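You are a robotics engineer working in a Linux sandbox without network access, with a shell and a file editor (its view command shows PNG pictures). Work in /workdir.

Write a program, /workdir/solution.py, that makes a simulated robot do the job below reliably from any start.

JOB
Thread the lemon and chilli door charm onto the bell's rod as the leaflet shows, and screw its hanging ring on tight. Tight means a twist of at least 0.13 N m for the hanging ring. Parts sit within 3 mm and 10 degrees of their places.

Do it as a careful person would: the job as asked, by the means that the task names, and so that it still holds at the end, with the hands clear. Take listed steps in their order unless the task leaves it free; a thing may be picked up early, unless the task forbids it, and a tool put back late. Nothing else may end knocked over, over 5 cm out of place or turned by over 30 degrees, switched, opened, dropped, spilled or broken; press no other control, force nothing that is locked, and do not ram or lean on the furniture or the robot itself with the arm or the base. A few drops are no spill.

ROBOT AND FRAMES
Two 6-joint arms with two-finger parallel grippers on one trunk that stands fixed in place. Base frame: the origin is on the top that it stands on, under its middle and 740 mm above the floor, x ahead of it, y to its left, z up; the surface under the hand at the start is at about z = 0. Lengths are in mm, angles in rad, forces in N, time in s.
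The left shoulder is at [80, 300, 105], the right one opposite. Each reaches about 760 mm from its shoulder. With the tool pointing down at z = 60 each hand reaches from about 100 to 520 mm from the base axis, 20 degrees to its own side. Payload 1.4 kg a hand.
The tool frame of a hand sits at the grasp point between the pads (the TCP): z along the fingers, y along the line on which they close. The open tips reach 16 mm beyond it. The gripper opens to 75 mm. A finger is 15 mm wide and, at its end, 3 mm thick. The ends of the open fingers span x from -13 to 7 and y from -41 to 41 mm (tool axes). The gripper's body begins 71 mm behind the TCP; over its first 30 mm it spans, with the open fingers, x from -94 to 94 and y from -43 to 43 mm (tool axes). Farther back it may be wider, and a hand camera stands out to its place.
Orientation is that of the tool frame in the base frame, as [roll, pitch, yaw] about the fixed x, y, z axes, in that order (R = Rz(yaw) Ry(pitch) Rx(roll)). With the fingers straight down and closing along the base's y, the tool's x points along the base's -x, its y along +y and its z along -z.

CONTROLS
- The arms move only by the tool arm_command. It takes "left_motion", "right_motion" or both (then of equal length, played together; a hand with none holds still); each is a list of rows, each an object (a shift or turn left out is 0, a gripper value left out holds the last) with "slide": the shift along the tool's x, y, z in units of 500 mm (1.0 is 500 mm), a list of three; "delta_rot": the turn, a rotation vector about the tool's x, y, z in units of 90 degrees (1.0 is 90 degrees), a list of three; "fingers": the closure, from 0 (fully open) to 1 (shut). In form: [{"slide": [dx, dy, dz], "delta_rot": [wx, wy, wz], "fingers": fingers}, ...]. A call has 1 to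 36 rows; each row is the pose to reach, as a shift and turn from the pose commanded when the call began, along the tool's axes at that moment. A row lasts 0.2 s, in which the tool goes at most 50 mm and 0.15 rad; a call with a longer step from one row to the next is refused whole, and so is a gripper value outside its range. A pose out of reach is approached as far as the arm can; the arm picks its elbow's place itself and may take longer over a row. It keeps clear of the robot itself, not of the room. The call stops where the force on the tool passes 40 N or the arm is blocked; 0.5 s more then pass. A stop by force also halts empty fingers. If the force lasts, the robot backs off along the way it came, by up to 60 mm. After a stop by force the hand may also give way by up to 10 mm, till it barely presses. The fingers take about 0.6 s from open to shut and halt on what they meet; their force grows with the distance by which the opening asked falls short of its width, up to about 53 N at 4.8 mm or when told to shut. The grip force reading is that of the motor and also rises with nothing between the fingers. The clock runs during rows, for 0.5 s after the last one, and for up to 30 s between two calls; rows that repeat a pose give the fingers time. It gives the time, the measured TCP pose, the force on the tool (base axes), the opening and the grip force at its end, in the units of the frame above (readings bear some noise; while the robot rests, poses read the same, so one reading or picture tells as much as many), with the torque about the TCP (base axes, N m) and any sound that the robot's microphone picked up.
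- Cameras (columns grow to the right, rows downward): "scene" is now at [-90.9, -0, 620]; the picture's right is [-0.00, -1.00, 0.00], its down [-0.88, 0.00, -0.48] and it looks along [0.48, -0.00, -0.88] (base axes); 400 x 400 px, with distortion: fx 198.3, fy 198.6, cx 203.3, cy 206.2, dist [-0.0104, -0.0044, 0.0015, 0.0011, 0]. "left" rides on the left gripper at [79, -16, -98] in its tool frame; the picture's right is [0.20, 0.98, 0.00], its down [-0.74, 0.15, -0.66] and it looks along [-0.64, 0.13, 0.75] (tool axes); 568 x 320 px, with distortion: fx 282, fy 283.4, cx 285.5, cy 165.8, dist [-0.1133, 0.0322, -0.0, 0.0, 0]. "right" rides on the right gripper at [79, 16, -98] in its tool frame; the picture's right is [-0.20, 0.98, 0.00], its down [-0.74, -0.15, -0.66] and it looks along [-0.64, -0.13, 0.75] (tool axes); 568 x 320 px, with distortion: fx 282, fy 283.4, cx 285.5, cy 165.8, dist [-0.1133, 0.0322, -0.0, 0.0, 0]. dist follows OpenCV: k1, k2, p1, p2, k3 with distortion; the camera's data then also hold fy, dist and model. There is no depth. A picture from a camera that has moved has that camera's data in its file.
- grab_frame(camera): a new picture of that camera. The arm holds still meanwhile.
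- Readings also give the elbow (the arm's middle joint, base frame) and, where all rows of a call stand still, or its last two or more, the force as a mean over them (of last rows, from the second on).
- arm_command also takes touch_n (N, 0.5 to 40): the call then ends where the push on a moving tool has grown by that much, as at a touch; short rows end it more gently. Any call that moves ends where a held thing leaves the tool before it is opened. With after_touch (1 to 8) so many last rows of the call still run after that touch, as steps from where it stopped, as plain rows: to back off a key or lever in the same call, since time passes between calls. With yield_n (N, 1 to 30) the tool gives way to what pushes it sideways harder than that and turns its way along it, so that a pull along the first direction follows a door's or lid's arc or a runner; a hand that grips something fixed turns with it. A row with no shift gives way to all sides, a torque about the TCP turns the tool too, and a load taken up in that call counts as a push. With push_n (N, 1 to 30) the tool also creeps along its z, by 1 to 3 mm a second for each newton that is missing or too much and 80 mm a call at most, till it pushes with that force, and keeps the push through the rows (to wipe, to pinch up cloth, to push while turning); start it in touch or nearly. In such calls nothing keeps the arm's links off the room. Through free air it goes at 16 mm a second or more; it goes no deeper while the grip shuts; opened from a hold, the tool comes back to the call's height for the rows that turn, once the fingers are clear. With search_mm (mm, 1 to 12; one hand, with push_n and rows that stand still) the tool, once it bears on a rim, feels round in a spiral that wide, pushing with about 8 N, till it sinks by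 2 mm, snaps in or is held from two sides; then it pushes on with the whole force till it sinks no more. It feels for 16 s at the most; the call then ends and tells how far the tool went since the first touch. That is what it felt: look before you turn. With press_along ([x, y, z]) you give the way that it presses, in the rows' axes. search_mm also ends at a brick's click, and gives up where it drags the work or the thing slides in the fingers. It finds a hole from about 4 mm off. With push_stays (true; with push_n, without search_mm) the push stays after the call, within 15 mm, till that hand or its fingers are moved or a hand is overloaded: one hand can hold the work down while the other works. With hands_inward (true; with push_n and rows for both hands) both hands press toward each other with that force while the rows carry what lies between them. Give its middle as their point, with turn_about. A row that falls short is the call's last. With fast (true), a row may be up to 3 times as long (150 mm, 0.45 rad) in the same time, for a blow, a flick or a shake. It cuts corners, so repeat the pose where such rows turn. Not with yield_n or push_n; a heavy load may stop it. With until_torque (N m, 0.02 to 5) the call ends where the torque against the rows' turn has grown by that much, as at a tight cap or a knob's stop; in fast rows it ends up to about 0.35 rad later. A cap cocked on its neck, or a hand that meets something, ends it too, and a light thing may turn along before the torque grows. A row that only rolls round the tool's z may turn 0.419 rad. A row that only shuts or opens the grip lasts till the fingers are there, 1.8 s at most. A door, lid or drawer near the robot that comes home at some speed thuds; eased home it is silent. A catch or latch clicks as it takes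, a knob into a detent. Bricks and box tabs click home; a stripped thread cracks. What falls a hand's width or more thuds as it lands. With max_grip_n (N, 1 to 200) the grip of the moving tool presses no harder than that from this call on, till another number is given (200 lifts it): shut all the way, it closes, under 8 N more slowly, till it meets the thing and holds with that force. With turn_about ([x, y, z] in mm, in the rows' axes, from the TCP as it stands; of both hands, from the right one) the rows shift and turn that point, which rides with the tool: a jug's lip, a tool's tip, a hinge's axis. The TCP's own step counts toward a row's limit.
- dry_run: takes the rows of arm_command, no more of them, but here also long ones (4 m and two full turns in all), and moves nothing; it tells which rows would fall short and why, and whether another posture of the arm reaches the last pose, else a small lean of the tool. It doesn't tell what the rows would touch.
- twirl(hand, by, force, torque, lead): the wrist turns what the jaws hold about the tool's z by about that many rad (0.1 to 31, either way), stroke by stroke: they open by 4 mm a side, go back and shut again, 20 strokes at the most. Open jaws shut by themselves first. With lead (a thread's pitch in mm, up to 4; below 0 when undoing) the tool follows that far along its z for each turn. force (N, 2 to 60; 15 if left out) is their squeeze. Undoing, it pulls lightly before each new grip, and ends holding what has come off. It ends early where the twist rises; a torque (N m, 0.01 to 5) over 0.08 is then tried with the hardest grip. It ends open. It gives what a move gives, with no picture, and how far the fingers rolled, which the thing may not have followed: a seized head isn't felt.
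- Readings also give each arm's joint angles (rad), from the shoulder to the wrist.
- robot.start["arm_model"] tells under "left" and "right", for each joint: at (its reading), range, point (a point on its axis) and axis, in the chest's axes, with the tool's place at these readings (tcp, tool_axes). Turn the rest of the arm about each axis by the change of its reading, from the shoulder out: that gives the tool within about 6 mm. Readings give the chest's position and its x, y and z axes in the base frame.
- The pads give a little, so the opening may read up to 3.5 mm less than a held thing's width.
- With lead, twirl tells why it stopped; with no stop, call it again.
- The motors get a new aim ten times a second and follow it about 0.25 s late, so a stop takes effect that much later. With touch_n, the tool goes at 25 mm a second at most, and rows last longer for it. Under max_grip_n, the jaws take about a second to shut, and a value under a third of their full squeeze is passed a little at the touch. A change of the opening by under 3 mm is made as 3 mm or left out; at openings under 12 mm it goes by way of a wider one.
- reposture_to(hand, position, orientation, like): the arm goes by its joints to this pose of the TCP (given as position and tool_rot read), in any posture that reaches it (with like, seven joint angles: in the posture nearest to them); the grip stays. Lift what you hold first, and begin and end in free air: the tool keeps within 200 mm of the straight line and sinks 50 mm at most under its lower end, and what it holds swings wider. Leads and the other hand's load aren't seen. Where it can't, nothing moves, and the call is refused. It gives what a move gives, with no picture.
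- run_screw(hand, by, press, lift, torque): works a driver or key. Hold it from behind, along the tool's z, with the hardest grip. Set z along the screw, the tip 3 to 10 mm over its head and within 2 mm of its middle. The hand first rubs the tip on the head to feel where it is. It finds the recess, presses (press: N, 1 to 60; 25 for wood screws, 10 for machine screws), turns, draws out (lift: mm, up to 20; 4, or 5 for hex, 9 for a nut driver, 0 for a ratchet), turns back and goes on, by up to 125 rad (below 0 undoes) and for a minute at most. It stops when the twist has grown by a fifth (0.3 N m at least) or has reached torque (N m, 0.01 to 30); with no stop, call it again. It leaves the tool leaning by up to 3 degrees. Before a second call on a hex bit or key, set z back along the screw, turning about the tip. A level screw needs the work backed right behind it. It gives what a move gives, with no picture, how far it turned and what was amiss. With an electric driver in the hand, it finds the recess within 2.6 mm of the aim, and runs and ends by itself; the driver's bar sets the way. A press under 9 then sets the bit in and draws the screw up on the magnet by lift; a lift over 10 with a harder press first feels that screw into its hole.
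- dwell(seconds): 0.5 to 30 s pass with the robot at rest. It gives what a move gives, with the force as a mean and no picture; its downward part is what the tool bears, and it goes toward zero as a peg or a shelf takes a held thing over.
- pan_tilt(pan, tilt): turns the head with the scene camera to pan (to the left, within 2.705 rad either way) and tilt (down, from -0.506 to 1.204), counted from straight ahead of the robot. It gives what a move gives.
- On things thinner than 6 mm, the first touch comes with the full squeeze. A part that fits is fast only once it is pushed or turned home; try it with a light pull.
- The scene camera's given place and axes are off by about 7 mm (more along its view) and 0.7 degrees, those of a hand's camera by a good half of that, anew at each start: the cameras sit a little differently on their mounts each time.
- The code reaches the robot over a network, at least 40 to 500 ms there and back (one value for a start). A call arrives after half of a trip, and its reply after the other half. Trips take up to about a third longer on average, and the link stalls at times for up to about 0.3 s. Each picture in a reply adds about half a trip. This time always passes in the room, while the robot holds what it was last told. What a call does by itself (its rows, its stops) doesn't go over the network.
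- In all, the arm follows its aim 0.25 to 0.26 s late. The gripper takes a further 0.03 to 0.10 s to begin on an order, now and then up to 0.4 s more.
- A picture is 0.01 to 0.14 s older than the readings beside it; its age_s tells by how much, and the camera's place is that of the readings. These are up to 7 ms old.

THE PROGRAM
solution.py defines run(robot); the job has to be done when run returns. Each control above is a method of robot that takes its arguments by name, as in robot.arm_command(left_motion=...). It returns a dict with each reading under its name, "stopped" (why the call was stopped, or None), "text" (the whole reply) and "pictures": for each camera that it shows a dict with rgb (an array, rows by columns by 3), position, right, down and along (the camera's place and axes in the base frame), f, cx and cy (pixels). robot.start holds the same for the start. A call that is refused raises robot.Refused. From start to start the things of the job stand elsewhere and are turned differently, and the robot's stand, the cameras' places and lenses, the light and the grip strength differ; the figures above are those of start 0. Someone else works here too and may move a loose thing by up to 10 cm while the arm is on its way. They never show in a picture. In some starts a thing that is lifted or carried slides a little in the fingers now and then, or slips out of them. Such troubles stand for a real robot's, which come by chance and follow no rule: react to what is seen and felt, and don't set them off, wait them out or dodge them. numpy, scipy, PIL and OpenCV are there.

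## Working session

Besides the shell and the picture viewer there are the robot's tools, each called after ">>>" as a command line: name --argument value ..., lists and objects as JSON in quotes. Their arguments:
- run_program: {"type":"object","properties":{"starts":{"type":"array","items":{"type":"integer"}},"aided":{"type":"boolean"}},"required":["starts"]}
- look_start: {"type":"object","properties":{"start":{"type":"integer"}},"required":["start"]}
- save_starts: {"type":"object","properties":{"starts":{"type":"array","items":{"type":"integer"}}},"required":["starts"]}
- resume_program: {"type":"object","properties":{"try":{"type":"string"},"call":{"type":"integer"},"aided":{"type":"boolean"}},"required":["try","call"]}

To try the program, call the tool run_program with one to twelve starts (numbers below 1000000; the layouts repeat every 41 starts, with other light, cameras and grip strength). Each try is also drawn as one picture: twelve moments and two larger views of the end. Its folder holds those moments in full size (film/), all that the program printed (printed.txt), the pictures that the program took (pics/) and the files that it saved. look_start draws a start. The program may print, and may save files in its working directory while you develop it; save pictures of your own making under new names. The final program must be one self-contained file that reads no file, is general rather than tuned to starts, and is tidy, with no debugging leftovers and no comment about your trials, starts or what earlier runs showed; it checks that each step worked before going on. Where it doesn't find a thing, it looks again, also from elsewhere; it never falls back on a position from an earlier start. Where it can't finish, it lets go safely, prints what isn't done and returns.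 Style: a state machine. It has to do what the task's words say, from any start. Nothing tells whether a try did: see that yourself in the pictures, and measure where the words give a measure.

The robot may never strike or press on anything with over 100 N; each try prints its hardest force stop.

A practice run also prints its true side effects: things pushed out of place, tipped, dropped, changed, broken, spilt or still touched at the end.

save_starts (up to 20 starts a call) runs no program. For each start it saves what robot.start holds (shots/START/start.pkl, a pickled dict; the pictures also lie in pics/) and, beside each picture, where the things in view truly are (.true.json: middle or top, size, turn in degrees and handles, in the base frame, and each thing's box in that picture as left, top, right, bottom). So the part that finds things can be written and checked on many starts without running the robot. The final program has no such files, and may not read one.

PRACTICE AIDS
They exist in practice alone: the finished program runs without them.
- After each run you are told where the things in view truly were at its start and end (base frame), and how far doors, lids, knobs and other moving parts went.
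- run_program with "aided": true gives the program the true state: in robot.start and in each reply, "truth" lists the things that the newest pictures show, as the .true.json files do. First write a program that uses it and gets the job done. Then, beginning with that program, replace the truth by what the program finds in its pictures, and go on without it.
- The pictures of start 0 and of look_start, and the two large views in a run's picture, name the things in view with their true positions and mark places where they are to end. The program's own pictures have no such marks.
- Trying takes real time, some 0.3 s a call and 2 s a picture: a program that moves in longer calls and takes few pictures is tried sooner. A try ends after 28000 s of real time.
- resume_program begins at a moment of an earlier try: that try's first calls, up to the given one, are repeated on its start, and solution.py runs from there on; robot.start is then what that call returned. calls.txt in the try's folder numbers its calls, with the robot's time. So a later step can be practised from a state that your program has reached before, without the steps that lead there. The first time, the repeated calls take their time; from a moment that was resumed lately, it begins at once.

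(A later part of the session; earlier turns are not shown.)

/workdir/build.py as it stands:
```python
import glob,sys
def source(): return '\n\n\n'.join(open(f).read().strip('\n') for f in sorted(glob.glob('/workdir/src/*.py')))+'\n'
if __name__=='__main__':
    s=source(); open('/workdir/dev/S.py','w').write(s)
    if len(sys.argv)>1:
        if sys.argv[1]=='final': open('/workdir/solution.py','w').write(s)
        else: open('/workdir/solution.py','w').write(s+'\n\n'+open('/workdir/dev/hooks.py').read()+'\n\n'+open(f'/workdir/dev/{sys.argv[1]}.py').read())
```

```bash
cd /workdir; ls; ls dev | head -150; ls runs/063_start553; grep -rn -i "RING_DRAG" src_bak*/ | head -20
```

```text
build.py
dev
mk.sh
pics
runs
shots
solution.py
solution_final12.py
solution_final13.py
solution_final14.py
src
src_bak10
src_bak11
src_bak12
src_bak13
src_bak14
src_bak6
src_bak7
src_bak8
src_bak9
start0
S.py
__pycache__
allq.pkl
cal.py
cal2.py
cal3.pkl
cal3.py
cal_start10.pkl
cal_start4.pkl
ch.pkl
close10.pkl
col.py
d.py
e1.py
e2.py
e3.py
e4.py
e60.py
e61.py
e62.py
ed.py
ends.png
ends.py
hooks.py
j.py
jr.py
k1.py
kin.py
leaf.py
leafref.png
leafres.pkl
lg.py
lib.py
m0.png
m12.png
m6.png
mc.pkl
mont.py
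probe.pkl
realfail.pkl
realfail2.pkl
ring10.pkl
rings.pkl
sight.pkl
sm.py
t1.py
t10.out
t10.py
t10a.txt
t10b.txt
t11.py
t12.py
t13.py
t14.py
t15.py
t16.py
t2.py
t20.py
t21.py
t22.npy
t22.png
t22.py
t23.py
t24.py
t25.py
t26.py
t27.py
t28.py
t29.py
t3.py
t30.py
t31.py
t32.py
t33.py
t34.py
t35.py
t36.py
t37.py
t38.pkl
t38.py
t39.py
t4.py
t40.py
t41.py
t42.py
t43.py
t44.py
t5.py
t50.py
t51.py
t52.py
t53.py
t54.py
t55.py
t55.txt
t56.py
t6.py
t7.py
t8.py
t9.py
tab.py
toolviews.pkl
tr.py
u1.py
u10.py
u11.py
u12.py
u13.py
u14.py
u2.py
u3.py
u4.py
u5.py
u6.py
u7.py
u8.py
u9.py
v.png
v2.png
v3.png
v425.png
v440.png
v534.png
views.py
w1.png
w1.py
w10.py
w2.py
w3.py
w4.py
w5.py
w6.py
w7.py
w8.py
w9.py
why.py
x_drop.py
x_inject.py
x_ring.py
calls.txt
film
film.png
pics
printed.txt
solution.py
src_bak10/90_job.py:251:            turn = wrap(self.facing + RING_DRAG - self.room.yaw_of(screwing.chilli.pose))
src_bak10/30_shapes.py:224:RING_DRAG = -3 * DEG                  # how far the ring takes the top chilli along as it seats
src_bak11/90_job.py:256:            turn = wrap(self.facing + RING_DRAG - self.room.yaw_of(screwing.chilli.pose))
src_bak11/30_shapes.py:224:RING_DRAG = -3 * DEG                  # how far the ring takes the top chilli along as it seats
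src_bak12/90_job.py:256:            turn = wrap(self.facing + RING_DRAG - self.room.yaw_of(screwing.chilli.pose))
src_bak12/30_shapes.py:224:RING_DRAG = -3 * DEG                  # how far the ring takes the top chilli along as it seats
src_bak13/90_job.py:256:            turn = wrap(self.facing + RING_DRAG - self.room.yaw_of(screwing.chilli.pose))
src_bak13/30_shapes.py:224:RING_DRAG = -3 * DEG                  # how far the ring takes the top chilli along as it seats
src_bak14/90_job.py:257:            turn = wrap(self.facing + RING_DRAG - self.room.yaw_of(screwing.chilli.pose))
src_bak14/30_shapes.py:224:RING_DRAG = -3 * DEG                  # how far the ring takes the top chilli along as it seats
src_bak6/90_job.py:207:            turn = wrap(self.facing + RING_DRAG - self.room.yaw_of(screwing.chilli.pose))
src_bak6/30_shapes.py:216:RING_DRAG = -3 * DEG                  # how far the ring takes the top chilli along as it seats
src_bak7/90_job.py:212:            turn = wrap(self.facing + RING_DRAG - self.room.yaw_of(screwing.chilli.pose))
src_bak7/30_shapes.py:223:RING_DRAG = -3 * DEG                  # how far the ring takes the top chilli along as it seats
src_bak8/90_job.py:231:            turn = wrap(self.facing + RING_DRAG - self.room.yaw_of(screwing.chilli.pose))
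src_bak8/30_shapes.py:224:RING_DRAG = -3 * DEG                  # how far the ring takes the top chilli along as it seats
src_bak9/90_job.py:232:            turn = wrap(self.facing + RING_DRAG - self.room.yaw_of(screwing.chilli.pose))
src_bak9/30_shapes.py:224:RING_DRAG = -3 * DEG                  # how far the ring takes the top chilli along as it seats
```

```bash
cd /workdir && grep -rn -h -E "Step\(GREEN|Step\(RED|YAWS|yaws *=" src_bak*/ dev/*.py old* 2>/dev/null | sort | uniq -c | sort -rn | head -30
```

```text
      7 223:         Step(RED, 175.0, 186.5 * DEG), Step(GREEN, 189.0, -7 * DEG), Step(RING, 205.5, None)]
      7 222:         Step(RED, 147.0, 170 * DEG), Step(GREEN, 161.0, 15.5 * DEG),
      7 221:STEPS = [Step(BEAD, 68.0, None), Step(LEMON, 101.0, None), Step(GREEN, 133.0, 1 * DEG),
      6 205:        yaws = [0.0] if step.kind.round else np.arange(45) * 8 * DEG
      2 158:        yaws = self.room.yaw_of(part.pose) + np.arange(24 if self.kind.round else 1) * 15 * DEG
      2 157:        yaws = self.room.yaw_of(part.pose) + np.arange(24 if self.kind.round else 1) * 15 * DEG
      1 93:        yaws = self.room.yaw_of(part.pose) + np.arange(24 if self.kind.round else 1) * 15 * DEG
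      1 512:         Step(RED, 175.0, 186.5 * DEG), Step(GREEN, 189.0, -7 * DEG), Step(RING, 205.5, None)]
      1 511:         Step(RED, 147.0, 170 * DEG), Step(GREEN, 161.0, 15.5 * DEG),
      1 510:STEPS = [Step(BEAD, 68.0, None), Step(LEMON, 101.0, None), Step(GREEN, 133.0, 1 * DEG),
      1 222:         Step(RED, 175.0, 186.5 * DEG), Step(GREEN, 189.0, -7 * DEG), Step(RING, 205.5, None)]
      1 221:         Step(RED, 147.0, 170 * DEG), Step(GREEN, 161.0, 15.5 * DEG),
      1 220:STEPS = [Step(BEAD, 68.0, None), Step(LEMON, 101.0, None), Step(GREEN, 133.0, 1 * DEG),
      1 215:         Step(RED, 175.0, 186.5 * DEG), Step(GREEN, 189.0, -7 * DEG), Step(RING, 205.5, None)]
      1 214:         Step(RED, 147.0, 170 * DEG), Step(GREEN, 161.0, 15.5 * DEG),
      1 213:STEPS = [Step(BEAD, 68.0, None), Step(LEMON, 101.0, None), Step(GREEN, 133.0, 1 * DEG),
      1 195:        yaws = [0.0] if step.kind.round else np.arange(45) * 8 * DEG
      1 1896:        yaws = self.room.yaw_of(part.pose) + np.arange(24 if self.kind.round else 1) * 15 * DEG
      1 178:        yaws = [0.0] if step.kind.round else np.arange(45) * 8 * DEG
      1 174:        yaws = [0.0] if step.kind.round else np.arange(45) * 8 * DEG
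      1 1637:        yaws = [0.0] if step.kind.round else np.arange(45) * 8 * DEG
      1 156:        yaws = self.room.yaw_of(part.pose) + np.arange(24 if self.kind.round else 1) * 15 * DEG
      1 154:        yaws = self.room.yaw_of(part.pose) + np.arange(24 if self.kind.round else 1) * 15 * DEG
      1 151:        yaws = self.room.yaw_of(part.pose) + np.arange(24 if self.kind.round else 1) * 15 * DEG
      1 114:        yaws = self.room.yaw_of(part.pose) + np.arange(24 if self.kind.round else 1) * 15 * DEG
```

```bash
cd /workdir; cat dev/leaf.py | head -60
```

```text
from lib import *
from scipy.optimize import least_squares
PX=2.5; M=8
def grid(px=PX):
    u,v=np.meshgrid((np.arange(int((420+2*M)*px))+.5)/px-M,(np.arange(int((297+2*M)*px))+.5)/px-M)
    return np.stack([u,v,0*u],-1)
G=grid()
def warp(c,rt,G=G):
    X=G@rv(rt[:3]).T+rt[3:]; uv=c.projc(X).astype('f')
    ok=(X[...,2]>10)&(np.hypot(X[...,0],X[...,1])<1.4*X[...,2])&(uv[...,0]>1)&(uv[...,0]<c.rgb.shape[1]-2)&(uv[...,1]>1)&(uv[...,1]<c.rgb.shape[0]-2)
    return cv2.remap(c.rgb,uv[...,0],uv[...,1],cv2.INTER_CUBIC),ok,uv
def norm(im):
    g=np.log(cv2.GaussianBlur(im.astype('f').mean(-1),(0,0),1.5)+8); g=g-cv2.GaussianBlur(g,(0,0),6); return g
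def pnp(c,P,uv,rt):
    r=least_squares(lambda x:(c.projc(P@rv(x[:3]).T+x[3:])-uv).ravel(),rt,loss='cauchy',f_scale=0.4)
    return r.x,np.linalg.norm(r.fun.reshape(-1,2),axis=1)
sift=cv2.SIFT_create(contrastThreshold=0.015)
class Ref:
    def __init__(s,im):
        s.im=im; g=cv2.cvtColor(im,cv2.COLOR_RGB2GRAY); gs=cv2.resize(g,None,fx=0.6,fy=0.6,interpolation=cv2.INTER_AREA)
        k,s.d=sift.detectAndCompute(gs,None); s.k=(np.array([p.pt for p in k])+.5)/0.6/PX-M
        s.n=norm(im); pts=cv2.goodFeaturesToTrack(s.n,300,0.02,16,blockSize=13)[:,0].astype(int)
        s.pts=pts[(pts>22).all(1)&(pts<np.array(g.shape[::-1])-23).all(1)]
    def init(s,c):
        k,d=sift.detectAndCompute(cv2.cvtColor(cv2.resize(c.rgb,None,fx=2,fy=2,interpolation=cv2.INTER_CUBIC),cv2.COLOR_RGB2GRAY),None)
        if d is None or len(k)<10: return None
        m=[a for a,b in cv2.BFMatcher().knnMatch(d,s.d,k=2) if a.distance<0.85*b.distance]
        if len(m)<10: return None
        uv=(np.array([k[a.queryIdx].pt for a in m])+.5)/2-.5; P=np.array([[*s.k[a.trainIdx],0] for a in m])
        H,inl=cv2.findHomography(P[:,:2],c.rayc(uv)[:,:2]*282,cv2.RANSAC,2.5,maxIters=5000)
        if H is None or inl.sum()<10: return None
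        inl=inl.ravel()>0
        ok,r,t=cv2.solvePnP(P[inl],uv[inl],c.K,c.D,flags=cv2.SOLVEPNP_IPPE)
        return np.r_[r.ravel(),t.ravel()]
    def refine(s,c,rt):
        for it in range(3):
            w,ok,uv=warp(c,rt); n=norm(w); P=[];U=[]
            ok=cv2.erode((ok&(cv2.blur(w.max(-1),(41,41))>55)).astype('u1'),np.ones((31,31)))
            for x,y in s.pts:
                if not ok[y,x]: continue
                r=cv2.matchTemplate(n[y-20:y+21,x-20:x+21],s.n[y-14:y+15,x-14:x+15],cv2.TM_CCOEFF_NORMED)
                j,i=np.unravel_index(r.argmax(),r.shape)
                if r[j,i]<0.75 or min(i,j)==0 or max(i,j)==12: continue
                dx=i-6+0.5*(r[j,i-1]-r[j,i+1])/(r[j,i-1]-2*r[j,i]+r[j,i+1]); dy=j-6+0.5*(r[j-1,i]-r[j+1,i])/(r[j-1,i]-2*r[j,i]+r[j+1,i])
                P.append(G[y,x]); U.append(c.projc((G[y,x]+[dx/PX,dy/PX,0])@rv(rt[:3]).T+rt[3:]))
            if len(P)<15: return None
            P=np.array(P);U=np.array(U); rt,e=pnp(c,P,U,rt)
        k=e<0.8
        return rt,P[k],U[k],e[k]
def mosaic(items,G=G,pw=4):
    num=np.zeros(G.shape,'f');den=np.zeros(G.shape[:2],'f')+1e-20
    for c,rt in items:
        w,ok,uv=warp(c,rt,G); w=w.astype('f')
        bg=cv2.GaussianBlur(cv2.morphologyEx(c.rgb,cv2.MORPH_CLOSE,np.ones((61,61))).astype('f'),(0,0),5)
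        br=cv2.remap(bg,uv[...,0],uv[...,1],cv2.INTER_LINEAR)
        dark=cv2.dilate(cv2.morphologyEx(((c.rgb.max(-1)<85)&(np.ptp(c.rgb,axis=-1)<16)).astype('u1'),cv2.MORPH_OPEN,np.ones((11,11))),np.ones((25,25)))
        ok&=cv2.remap(dark,uv[...,0],uv[...,1],cv2.INTER_NEAREST)==0
        gx=np.linalg.norm(np.gradient(uv,axis=1),axis=-1);gy=np.linalg.norm(np.gradient(uv,axis=0),axis=-1)
        wt=cv2.blur(cv2.erode(ok.astype('f'),np.ones((15,15))),(15,15))*np.minimum(gx,gy)**pw
        wt=np.nan_to_num(wt)*ok
```

View /workdir/dev/leafref.png

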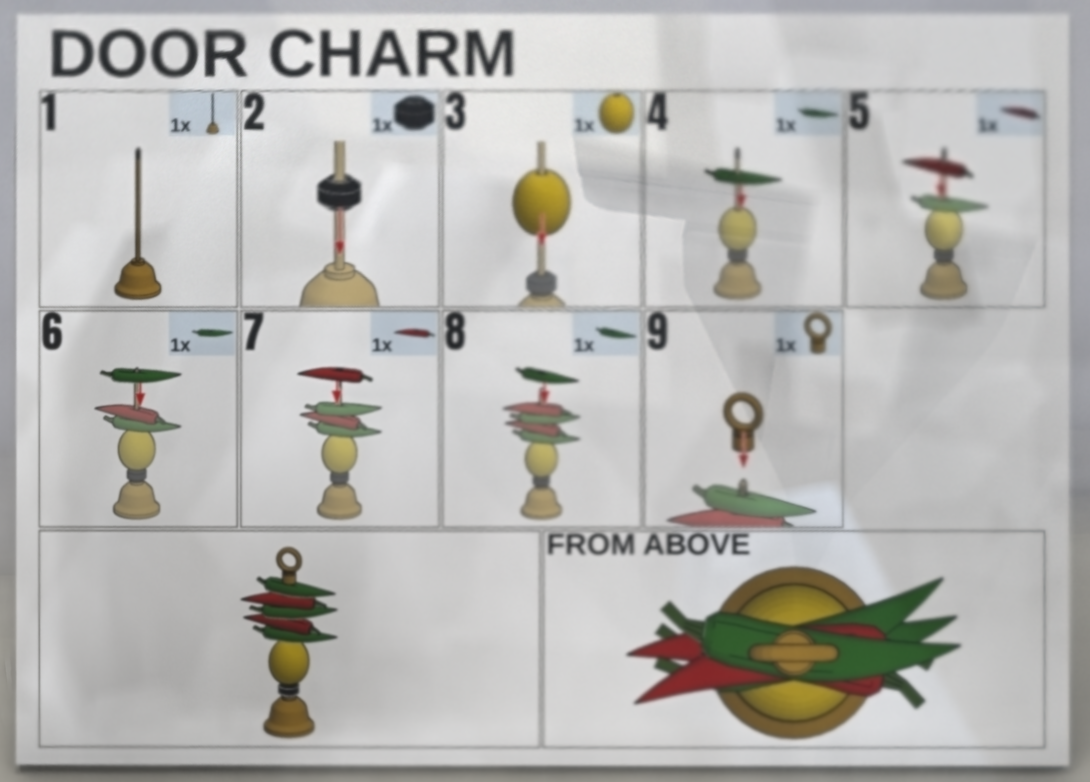

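```bash
cd /workdir; cat mk.sh; cat dev/hooks.py | head -120; wc -l runs/063_start553/calls.txt; sed -n 430,445p runs/063_start553/calls.txt | cut -c1-200
```

```text
#!/bin/sh
# dev build; optional argument: the RESUME tuple
cd /workdir; { echo "RESUME=${1:-None}"; tail -n +2 dev/j.py; } > dev/jr.py; python build.py jr; python -c "import solution"
import re, pickle, time, traceback, sys
np.set_printoptions(precision=2, suppress=True, linewidth=170)
import builtins
def print(*a,**k):
    with open('dev.txt','a') as f: builtins.print(*a,file=f)
    if a and re.match('The charm|calls|Traceback',str(a[0])): builtins.print(*a)
class Recorder:
    def __init__(s, robot): s._r=robot; s.start=robot.start; s.Refused=robot.Refused; s.log=[]; s.truth={}; s.t=0; s.base=0; s.last=[]; s.reply={}; s.see(robot.start)
    def see(s, r):
        s.t=r.get('t',s.t)
        if r.get('truth'): s.last=r['truth']
    def __getattr__(s, n):
        f=getattr(s._r,n)
        def g(**k):
            r=f(**k); s.log.append((n,k,{a:b for a,b in r.items() if a not in('text',) or n!='arm_command' or r.get('stopped') or 'sound' in b or 'heard' in b})); s.see(r); s.reply=r
            if re.search('thud|crack|click|heard|sound',r.get('text','')): print('   HEARD',len(s.log)+s.base,re.findall('.{0,40}(?:thud|crack|click|heard|sound).{0,40}',r['text'])[:1])
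            return r
        return g
    def th(s,name): return [t for t in s.last if t['name']==name]
    def ths(s,*names): return ' | '.join(f"{t['name'].split()[-1]} {t['centre']} y{t['yaw']} t{t['tilt']}" for n in names for t in s.th(n))
    def save(s):
        for n,k,x in s.log:
            for p in (x.get('pictures') or {}).values():
                if n=='grab_frame' and p['rgb'].ndim==3: p['rgb']=cv2.imencode('.jpg',p['rgb'],[cv2.IMWRITE_JPEG_QUALITY,98,cv2.IMWRITE_JPEG_SAMPLING_FACTOR,cv2.IMWRITE_JPEG_SAMPLING_FACTOR_444])[1]
            if n!='grab_frame': x.pop('pictures',None)
        pickle.dump(dict(start=s.start,log=s.log),open('log.pkl','wb'))
def recorded(f):
    def run(robot):
        r=Recorder(robot); t=time.time()
        try: f(r)
        except Exception: print(traceback.format_exc()[-1500:])
        finally: r.save(); print('calls',len(r.log),'t',r.t,'real',round(time.time()-t),'cpu',round(time.process_time()))
    return run
NAMES={'coal bead':'coal bead','lemon':'resin lemon','green chilli':'resin chilli','red chilli':'resin chilli','hanging ring':'hanging ring'}
CENTRE={'coal bead':[0,0,0],'lemon':[0,0,0],'green chilli':[3.6,2.,0],'red chilli':[3.6,2.,0],'hanging ring':[0,0,14.6]}
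def versus(robot,kind,T):
    c=mapped(T,CENTRE[kind.name]); ts=robot.th(NAMES[kind.name]) if hasattr(robot,'last') else []
    if not ts: return f'{kind.name[:5]} {c.round(0)} ?'
    t=min(ts,key=lambda t:norm(c-t['centre'])); s=f"{kind.name[:5]} {c.round(0)} err {(c-t['centre']).round(1)} tilt {angle_between(T[:3,2],Z)/DEG:.0f}/{t['tilt']}"
    return s+('' if kind.round else f" yaw {wrap(heading(T[:3,0])-t['yaw']*DEG)/DEG:.0f}")
def azt(T): return f"az{wrap(heading(T[:3,1])-np.pi/2)/DEG:.0f} t{np.arctan2(-T[2,0],-T[2,2])/DEG:.0f} r{np.arcsin(T[2,1])/DEG:.0f}"
def snapshot(rig,tag,extra=None):
    P=lambda p:(p.kind.name,p.pose,p.score); room=rig.room
    d=dict(extra=extra,start=rig.first,gains=rig.gains,room={k:getattr(room,k) for k in('block','rod','board','tray','leaflet','seen')},loose=[P(p) for p in room.loose],threaded=[P(p) for p in room.threaded],
           arms=[dict(cal=a.calibration,load=a.load and P(a.load),**{k:getattr(a,k) for k in('aim','read','q','width','grasp','held_width','way_out')}) for a in rig.arms])
    pickle.dump(d,open(f'state_{tag}.pkl','wb'))
def restore(robot,f,base=0):
    d=pickle.load(open(f,'rb')); robot.start=d['start']; robot.base=base; rig=Rig(robot); rig.first=d['start']; rig.extra=d.get('extra'); K={k.name:k for k in KINDS}; P=lambda p:Part(K[p[0]],p[1],p[2])
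    vars(rig.room).update(d['room']); rig.room.loose=[P(p) for p in d['loose']]; rig.room.threaded=[P(p) for p in d['threaded']]
    for a,s in zip(rig.arms,d['arms']): a.set_calibration(s.pop('cal')); l=s.pop('load'); a.load=l and P(l); vars(a).update(s)
    rig.room.choose_parking()
    return rig
def quick(robot,k):
    rig=Rig(robot); rig.first=robot.start; room=rig.room; import json,glob
    T={t['name']:t for f in glob.glob(f'/workdir/shots/{k}/pics/*.true.json') for t in json.load(open(f))['things']}
    F=lambda n:pose(rot(Z,T[n]['yaw']*DEG),[*T[n]['centre'][:2],0])
    room.block=room.rod=F('threading block'); room.board=F('lemon board'); room.tray=F('chilli tray'); room.leaflet=F('charm leaflet')
    for a,c in zip(rig.arms,pickle.load(open(f'/workdir/dev/cal_start{k}.pkl','rb'))): a.set_calibration(c)
    return rig
def draw(view,items,at=None,r=None,px=400,gam=.8):
    im=(255*np.clip(view.image*.6,0,1)**gam).astype(np.uint8); im[view.hidden>0]=im[view.hidden>0]*[1,.8,1]
    c=view.pixels(np.array(at,float)); rr=r*view.scale(np.array(at,float)); k=px/(2*rr); o=c-rr
    im=cv2.warpAffine(im,np.array([[k,0,(.5-o[0])*k-.5],[0,k,(.5-o[1])*k-.5]]),(px,px),flags=cv2.INTER_CUBIC)
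    for shapes,T in items:
        for sh in shapes:
            p,u,n=view.outline(sh,T)
            if not len(p): continue
            m,c=view.edges(u,n,sh.colour,2)
            for a,cc,mm in zip((u-o+.5)*k-.5,c,m): cv2.circle(im,tuple(int(v) for v in np.rint(a*4)),3,(0,255,255) if cc>.25 and abs(mm)<1.2 else (255,0,255),-1,cv2.LINE_AA,2)
    return np.ascontiguousarray(im[::-1,::-1,::-1])
SHEET=[]
def sheet(ims,label='',cols=6):
    for im in ims: cv2.putText(im,f'{len(SHEET)} {label}',(3,13),0,.45,(0,0,255),1); SHEET.append(im)
    o=SHEET+[SHEET[0]*0]*(-len(SHEET)%cols)
    for j in range(0,len(o),24): cv2.imwrite(f'sheet{j//24}.png',np.vstack([np.hstack(o[i:i+cols]) for i in range(j,min(j+24,len(o)),cols)]))
def watch(cls,name,after):
    f=getattr(cls,name)
    def g(s,*a,**k):
        try: r=f(s,*a,**k)
        except Setback as e:
            try: after(s,None,*a,**k)
            except Exception: pass
            raise
        after(s,r,*a,**k); return r
    setattr(cls,name,g)
_fit=fit; LASTFIT=[]
def fit(bodies,views,*a): LASTFIT[:]=[*views,*bodies]; return _fit(bodies,views,*a)
def _sight(s,r,arm,*a):
    own,side,part,rod=LASTFIT; tip=mapped(rod.pose,ROD_TOP*Z); k=arm.load.kind
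    print('   sight',f'{part.support:.2f} {rod.support:.2f}',part.matched.round(),rod.matched.round(),'miss',(mapped(part.pose,-k.half*Z)-tip).round(1),'lean',(part.pose[:2,2]/DEG).round(1),'tip',tip.round(1))
    if r is None or min(part.support,rod.support)<.7: sheet([draw(v,[(b.shapes,b.pose) for b in(part,rod)],(tip+place(part.pose))/2,55 if k in(GREEN,RED) else 45,280) for v in(own,side)],k.name[:5])
watch(Hands,'sight_on_rod',_sight)
_hb=Hands.held_body; HB=[]
def held_body(s,*a): HB.append(_hb(s,*a)); return HB[-1]
Hands.held_body=held_body
_mg=Hands.measure_grasp
def measure_grasp(s,arm):
    HB.clear(); r=_mg(s,arm); m=max(b.support for b in HB)
    if m<.62: print('   grasp support',arm.load.kind.name,round(m,2))
    return r
Hands.measure_grasp=measure_grasp
678 runs/063_start553/calls.txt
430 1052.3 s arm_command
431 1052.3 s grab_frame
432 1054.5 s arm_command
433 1054.6 s grab_frame
434 1056.8 s arm_command
435 1056.8 s grab_frame
436 1060.1 s arm_command
437 1061.2 s arm_command
438 1062.3 s arm_command
439 1066.7 s arm_command
440 1067.6 s arm_command
441 1068.6 s arm_command
442 1069.5 s arm_command
443 1069.6 s grab_frame
444 1071.9 s arm_command
445 1071.9 s grab_frame
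```

```bash
cd /workdir && cat dev/j.py; ls runs/*/dev.txt | wc -l; ls -d runs/04[89]* runs/05[0-9]* | cut -d_ -f1 | uniq -c; tail -45 runs/049_start331/dev.txt | cut -c1-260
```

```text
RESUME=None   # (try, tag, call)
import os
def _log(job,name):
    f=getattr(Job,name)
    def g(s):
        R=s.rig.robot; t,c=R.t,time.process_time()
        try: r=f(s)
        except Setback as e:
            if name=='find': snapshot(s.rig,len(R.log)+R.base,dict(state='FIND',arm=s.reach and s.reach.arm.name,**{k:getattr(s,k) for k in('count','facing','tight','last_seen')}))
            print(f'{R.t:5.0f} #{len(R.log)+R.base} {name} FAILED',*[f'{a.name[0]} w{a.width} F{a.force} q{a.q}' for a in s.rig.arms if s.rig.stop and a.name in s.rig.stop],{k:v for k,v in R.reply.items() if 'sound' in k or 'heard' in k} or ''); raise
        room=s.room; x=''
        if name=='calibrate': x=f'{place(room.block)} '+' '.join(str((a.calibration[:6]/DEG).round(1)) for a in room.arms)+f' board {room.board is not None and place(room.board).round()} tray {room.tray is not None and place(room.tray).round()} leaf {place(room.leaflet).round()}'
        if name=='find': q=s.reach; x=f'{versus(R,s.part.kind,s.part.pose)} {s.part.score:.2f} {q.arm.name} {azt(q.way[-1])} w{q.width:.0f}+{q.opening-q.width:.0f}'
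        if name in('check_grasp','pass_over'): a=s.reach.arm; x=f'w {a.width} {versus(R,s.part.kind,a.tool()@a.grasp)}'
        if name=='line_up' and r is State.THREAD: x=f'{azt(s.reach.arm.tool())} depth {s.descent.depth:.0f}'
        if name=='check': p=room.threaded[-1]; x=f'{versus(R,p.kind,p.pose)} {p.score:.2f} z {p.pose[2,3]:.1f} yaw {room.yaw_of(p.pose)/DEG:.1f} {R.ths("bell rod")}'
        print(f'{R.t:5.0f} #{len(R.log)+R.base} {name} [{R.t-t:.0f}s cpu {time.process_time()-c:.0f}] {x}')
        if name in('calibrate','check','run_down','tighten','lay_down','find'):
            tag=len(R.log)+R.base; snapshot(s.rig,tag,dict(state='FIND' if name=='find' else r.name,arm=s.reach and s.reach.arm.name,**{k:getattr(s,k) for k in('count','facing','tight','last_seen')}))
        return r
    setattr(Job,name,g)
for _s in State:
    if _s is not State.DONE: _log(Job,_s.name.lower())
def _ring(s,r):
    R=s.rig.robot; t=(R.th('hanging ring') or [None])[0]; C=sorted(R.th('resin chilli'),key=lambda t:-t['centre'][2]); B=(R.th('bell rod') or [None])[0]
    print(f'   ring {s.ring.pose[2,3]-6.5:.1f} gap {s.gap_below():.1f} yaw {heading(s.ring.pose[:3,0])/DEG:.0f} xy {place(s.ring.pose)[:2].round(1)} chilli {heading(s.chilli.pose[:3,0])/DEG:.0f} turn {r and round(r/DEG)} {SC[-2:]}',*(['|',t['foot_top_z'][0],t['yaw'],t['tilt'],[int(c['yaw']) for c in C],B and B['yaw']] if t else []))
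watch(Screwing,'sight',_ring)
watch(Screwing,'stroke',lambda s,r,*a:print(f'   = stroke {np.round(a,2)} twist {r and round(r[0],2)} w {WID}',WID.clear() or ''))
WID=[]; watch(Screwing,'sweep',lambda s,r,*a:WID.extend(([] if WID else [f'az{(s.azimuth-s.middle)/DEG:.0f}'])+[s.arm.width]))
def _stack(s,r,*a):
    R=s.rig.robot; C=sorted(R.th('resin chilli'),key=lambda t:t['centre'][2]); b=heading(s.room.block[:3,0])/DEG
    print('   stack',[round(wrap(s.room.yaw_of(p.pose)-st.yaw)/DEG) for st,p in r or []],SC[-5:],'true',[round(wrap((c['yaw']+2-b)*DEG-st.yaw)/DEG) for c,st in zip([c for c in C if c['centre'][2]>120],STEPS[2:7])],R.ths('hanging ring'))
watch(Scout,'inspect_chillies',_stack)
watch(Hands,'nudge',lambda s,r,arm,way:print('   nudge',arm.name,azt(way[3]),mapped(way[3],12*Z).round()))
_fr=find_on_rod
def find_on_rod(views,room,kind,heights,yaws):
    p=_fr(views,room,kind,heights,yaws)
    if len(heights)>1 or p is None or p.score<.42: sheet([draw(view,[(kind.shapes,p.pose)] if p else [],mapped(room.rod,heights[0]*Z),62,280) for view in views],f'{kind.name[:5]} {p and round(p.score,2)}')
    SC.append(p and round(float(p.score),2))
    return p
SC=[]
_bf=best_fit
def best_fit(kind,guesses,views,*a):
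    p=_bf(kind,guesses,views,*a)
    if len(views)>1 and (kind is RING or p.score<.75 or p.roll()): sheet([draw(v,[(kind.shapes,p.pose)],p.balls()[:,:3].mean(0),55 if kind in CHILLIES else 40,280) for v in views[-2:]],f'insp {p.score:.2f}')
    return p
@recorded
def run(robot):
    if not RESUME: job=Job(robot); job.rig.first=robot.start; exec(open('/workdir/dev/x.py').read() if os.path.exists('/workdir/dev/x.py') else '',dict(globals(),job=job)); return job.run()
    rig=restore(robot,f'/workdir/runs/{RESUME[0]}/state_{RESUME[1]}.pkl',RESUME[2]); job=Job(robot); job.rig=rig; job.room=rig.room; job.scout=Scout(rig); job.hands=Hands(rig,job.scout)
    d=dict(rig.extra or {}); d.update(RESUME[3] if len(RESUME)>3 else {}); first=State[d.pop('state')]; a=d.pop('arm'); job.reach=a and Reach(rig.arms[a=='right'],None,None,None,None); vars(job).update(d)
    if first in(State.TIGHTEN,State.SQUARE_UP): job.screwing=Screwing(rig); rig.withdraw(job.screwing.arm); job.screwing.sight()
    job.survey=lambda:first
    if os.path.exists('/workdir/dev/x.py'): exec(open('/workdir/dev/x.py').read(),dict(globals(),job=job))
    job.run()
112
     12 runs/048
     12 runs/049
      4 runs/050
     12 runs/051
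     12 runs/052
     12 runs/053
      1 runs/054
      9 runs/055
      1 runs/056
     12 runs/057
     10 runs/058
     10 runs/059
   = stroke [-3.14] twist 0.13 w ['az45', 4.4, 4.4, 4.4] 
   ring 198.5 gap 2.9 yaw 99 xy [247.9 -53.6] chilli -55 turn 0 [0.93, 0.58] | 198.0 100.0 0 [-56, 137, -33, 120, -47] -48.0
   = stroke [-3.14] twist 0.12 w ['az45', 27.9, 27.9, 27.9] 
   ring 198.5 gap 2.7 yaw 9 xy [248.  -53.5] chilli -55 turn 0 [0.92, 0.6] | 198.0 9.0 0 [-56, 137, -33, 120, -48] -48.0
   = stroke [-3.14] twist 0.07 w ['az46', 4.4, 4.6, 4.6] 
   ring 198.4 gap 2.4 yaw 99 xy [247.9 -53.5] chilli -55 turn 0 [0.93, 0.59] | 198.0 -81.0 0 [-56, 136, -34, 120, -48] -48.0
   = stroke [-3.14] twist 0.08 w ['az45', 27.9, 27.9, 27.9] 
   ring 198.1 gap 2.2 yaw 9 xy [248.3 -53.7] chilli -56 turn -1 [0.93, 0.6] | 198.0 -171.0 0 [-57, 136, -34, 119, -48] -49.0
   = stroke [-3.14] twist 0.16 w ['az46', 4.6, 4.6, 4.6] 
   ring 197.9 gap 2.0 yaw -81 xy [247.9 -53.6] chilli -57 turn -1 [0.93, 0.58] | 197.0 99.0 0 [-58, 136, -34, 119, -49] -49.0
   = stroke [-3.14] twist 0.09 w ['az45', 27.9, 27.9, 27.9] 
   ring 197.7 gap 2.0 yaw 9 xy [247.8 -53.3] chilli -57 turn 0 [0.93, 0.59] | 197.0 9.0 0 [-58, 136, -35, 119, -49] -50.0
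   = stroke [-3.14] twist 0.12 w ['az45', 4.4, 4.4, 4.4] 
   ring 197.5 gap 1.8 yaw 99 xy [247.8 -53.5] chilli -57 turn 0 [0.94, 0.58] | 197.0 -81.0 0 [-58, 135, -35, 118, -49] -50.0
   = stroke [-3.14] twist 0.03 w ['az45', 27.9, 27.9, 27.9] 
   ring 197.2 gap 1.5 yaw 9 xy [247.9 -53.6] chilli -58 turn 0 [0.95, 0.59] | 197.0 -171.0 0 [-59, 135, -35, 118, -50] -50.0
   = stroke [-3.14] twist 0.13 w ['az45', 4.6, 4.6, 4.6] 
   ring 197.1 gap 1.3 yaw -81 xy [247.8 -53.5] chilli -58 turn 0 [0.93, 0.59] | 197.0 99.0 0 [-59, 135, -36, 118, -50] -51.0
   = stroke [-3.14] twist 0.06 w ['az45', 27.9, 27.9, 27.9] 
   ring 196.8 gap 1.0 yaw 9 xy [248.  -53.4] chilli -58 turn 0 [0.94, 0.57] | 196.0 9.0 0 [-59, 135, -36, 117, -50] -51.0
   = stroke [-3.14] twist 0.14 w ['az46', 4.4, 4.4, 4.4] 
   ring 196.8 gap 0.8 yaw 99 xy [247.8 -53.3] chilli -58 turn -1 [0.93, 0.59] | 196.0 -81.0 0 [-59, 134, -37, 117, -51] -51.0
   = stroke [-3.14] twist 0.06 w ['az45', 28.2, 28.2, 28.2] 
   ring 196.5 gap 0.7 yaw 9 xy [247.8 -53.2] chilli -59 turn 0 [0.93, 0.58] | 196.0 -171.0 0 [-60, 134, -37, 116, -51] -52.0
   = stroke [-3.14] twist 0.11 w ['az45', 4.4, 4.4, 4.4] 
   ring 196.4 gap 0.6 yaw 100 xy [247.7 -53.3] chilli -60 turn -1 [0.93, 0.58] | 196.0 100.0 0 [-61, 132, -38, 115, -52] -52.0
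   = stroke [-3.14] twist 0.07 w ['az45', 27.9, 27.9, 27.9] 
   ring 196.2 gap 0.6 yaw 9 xy [247.7 -53.9] chilli -66 turn -5 [0.93, 0.62] | 196.0 10.0 0 [-67, 127, -43, 110, -57] -57.0
   = stroke [-3.14] twist 0.21 w ['az46', 4.4, 4.4, 4.4] 
   ring 196.0 gap 0.1 yaw 100 xy [247.7 -53.3] chilli -131 turn -66 [0.94, 0.59] | 196.0 -80.0 0 [-133, 61, -109, 44, -123] -122.0
   = stroke [-3.14] twist 0.1 w ['az46', 27.9, 27.9, 27.9] 
 1804 #722 run_down [381s cpu 9] 
   ring 196.2 gap 0.2 yaw 9 xy [247.5 -53.9] chilli -154 turn -23 [0.94, 0.57] | 196.0 -170.0 0 [-156, 38, -133, 21, -146] -145.0
   = stroke [-3.14 15.  ] twist 0.46 w ['az47', 4.6, 4.6, 4.6] 
 1826 #734 tighten [22s cpu 0] 
   ring 196.1 gap 0.1 yaw 100 xy [247.3 -53.1] chilli 115 turn -91 [0.94, 0.7] | 196.0 100.0 0 [114, -52, 138, -69, 124] 125.0
   = stroke [-4.56  0.5 ] twist 0.1 w ['az46', 28.2, 28.2, 28.2] 
   ring 196.0 gap 0.1 yaw 9 xy [247.2 -53. ] chilli 25 turn -90 [0.93, 0.51] | 196.0 10.0 0 [24, -142, 47, -159, 34] 35.0
   = stroke [-2.97  0.5 ] twist 0.18 w ['az46', 4.6, 4.4, 4.4] 
   ring 196.0 gap 0.6 yaw 111 xy [247.1 -52.3] chilli -54 turn -79 [0.95, 0.57] | 196.0 -69.0 0 [-55, 139, -32, 122, -45] -44.0
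   = stroke [-1.41  0.5 ] twist 0.14 w ['az46', 28.2, 28.2, 28.2] 
 1884 #770 square_up [58s cpu 1] 
The charm is threaded and its ring is tight.
 1892 #772 clear [9s cpu 0] 
calls 772 t 1892.5 real 2090 cpu 100
```

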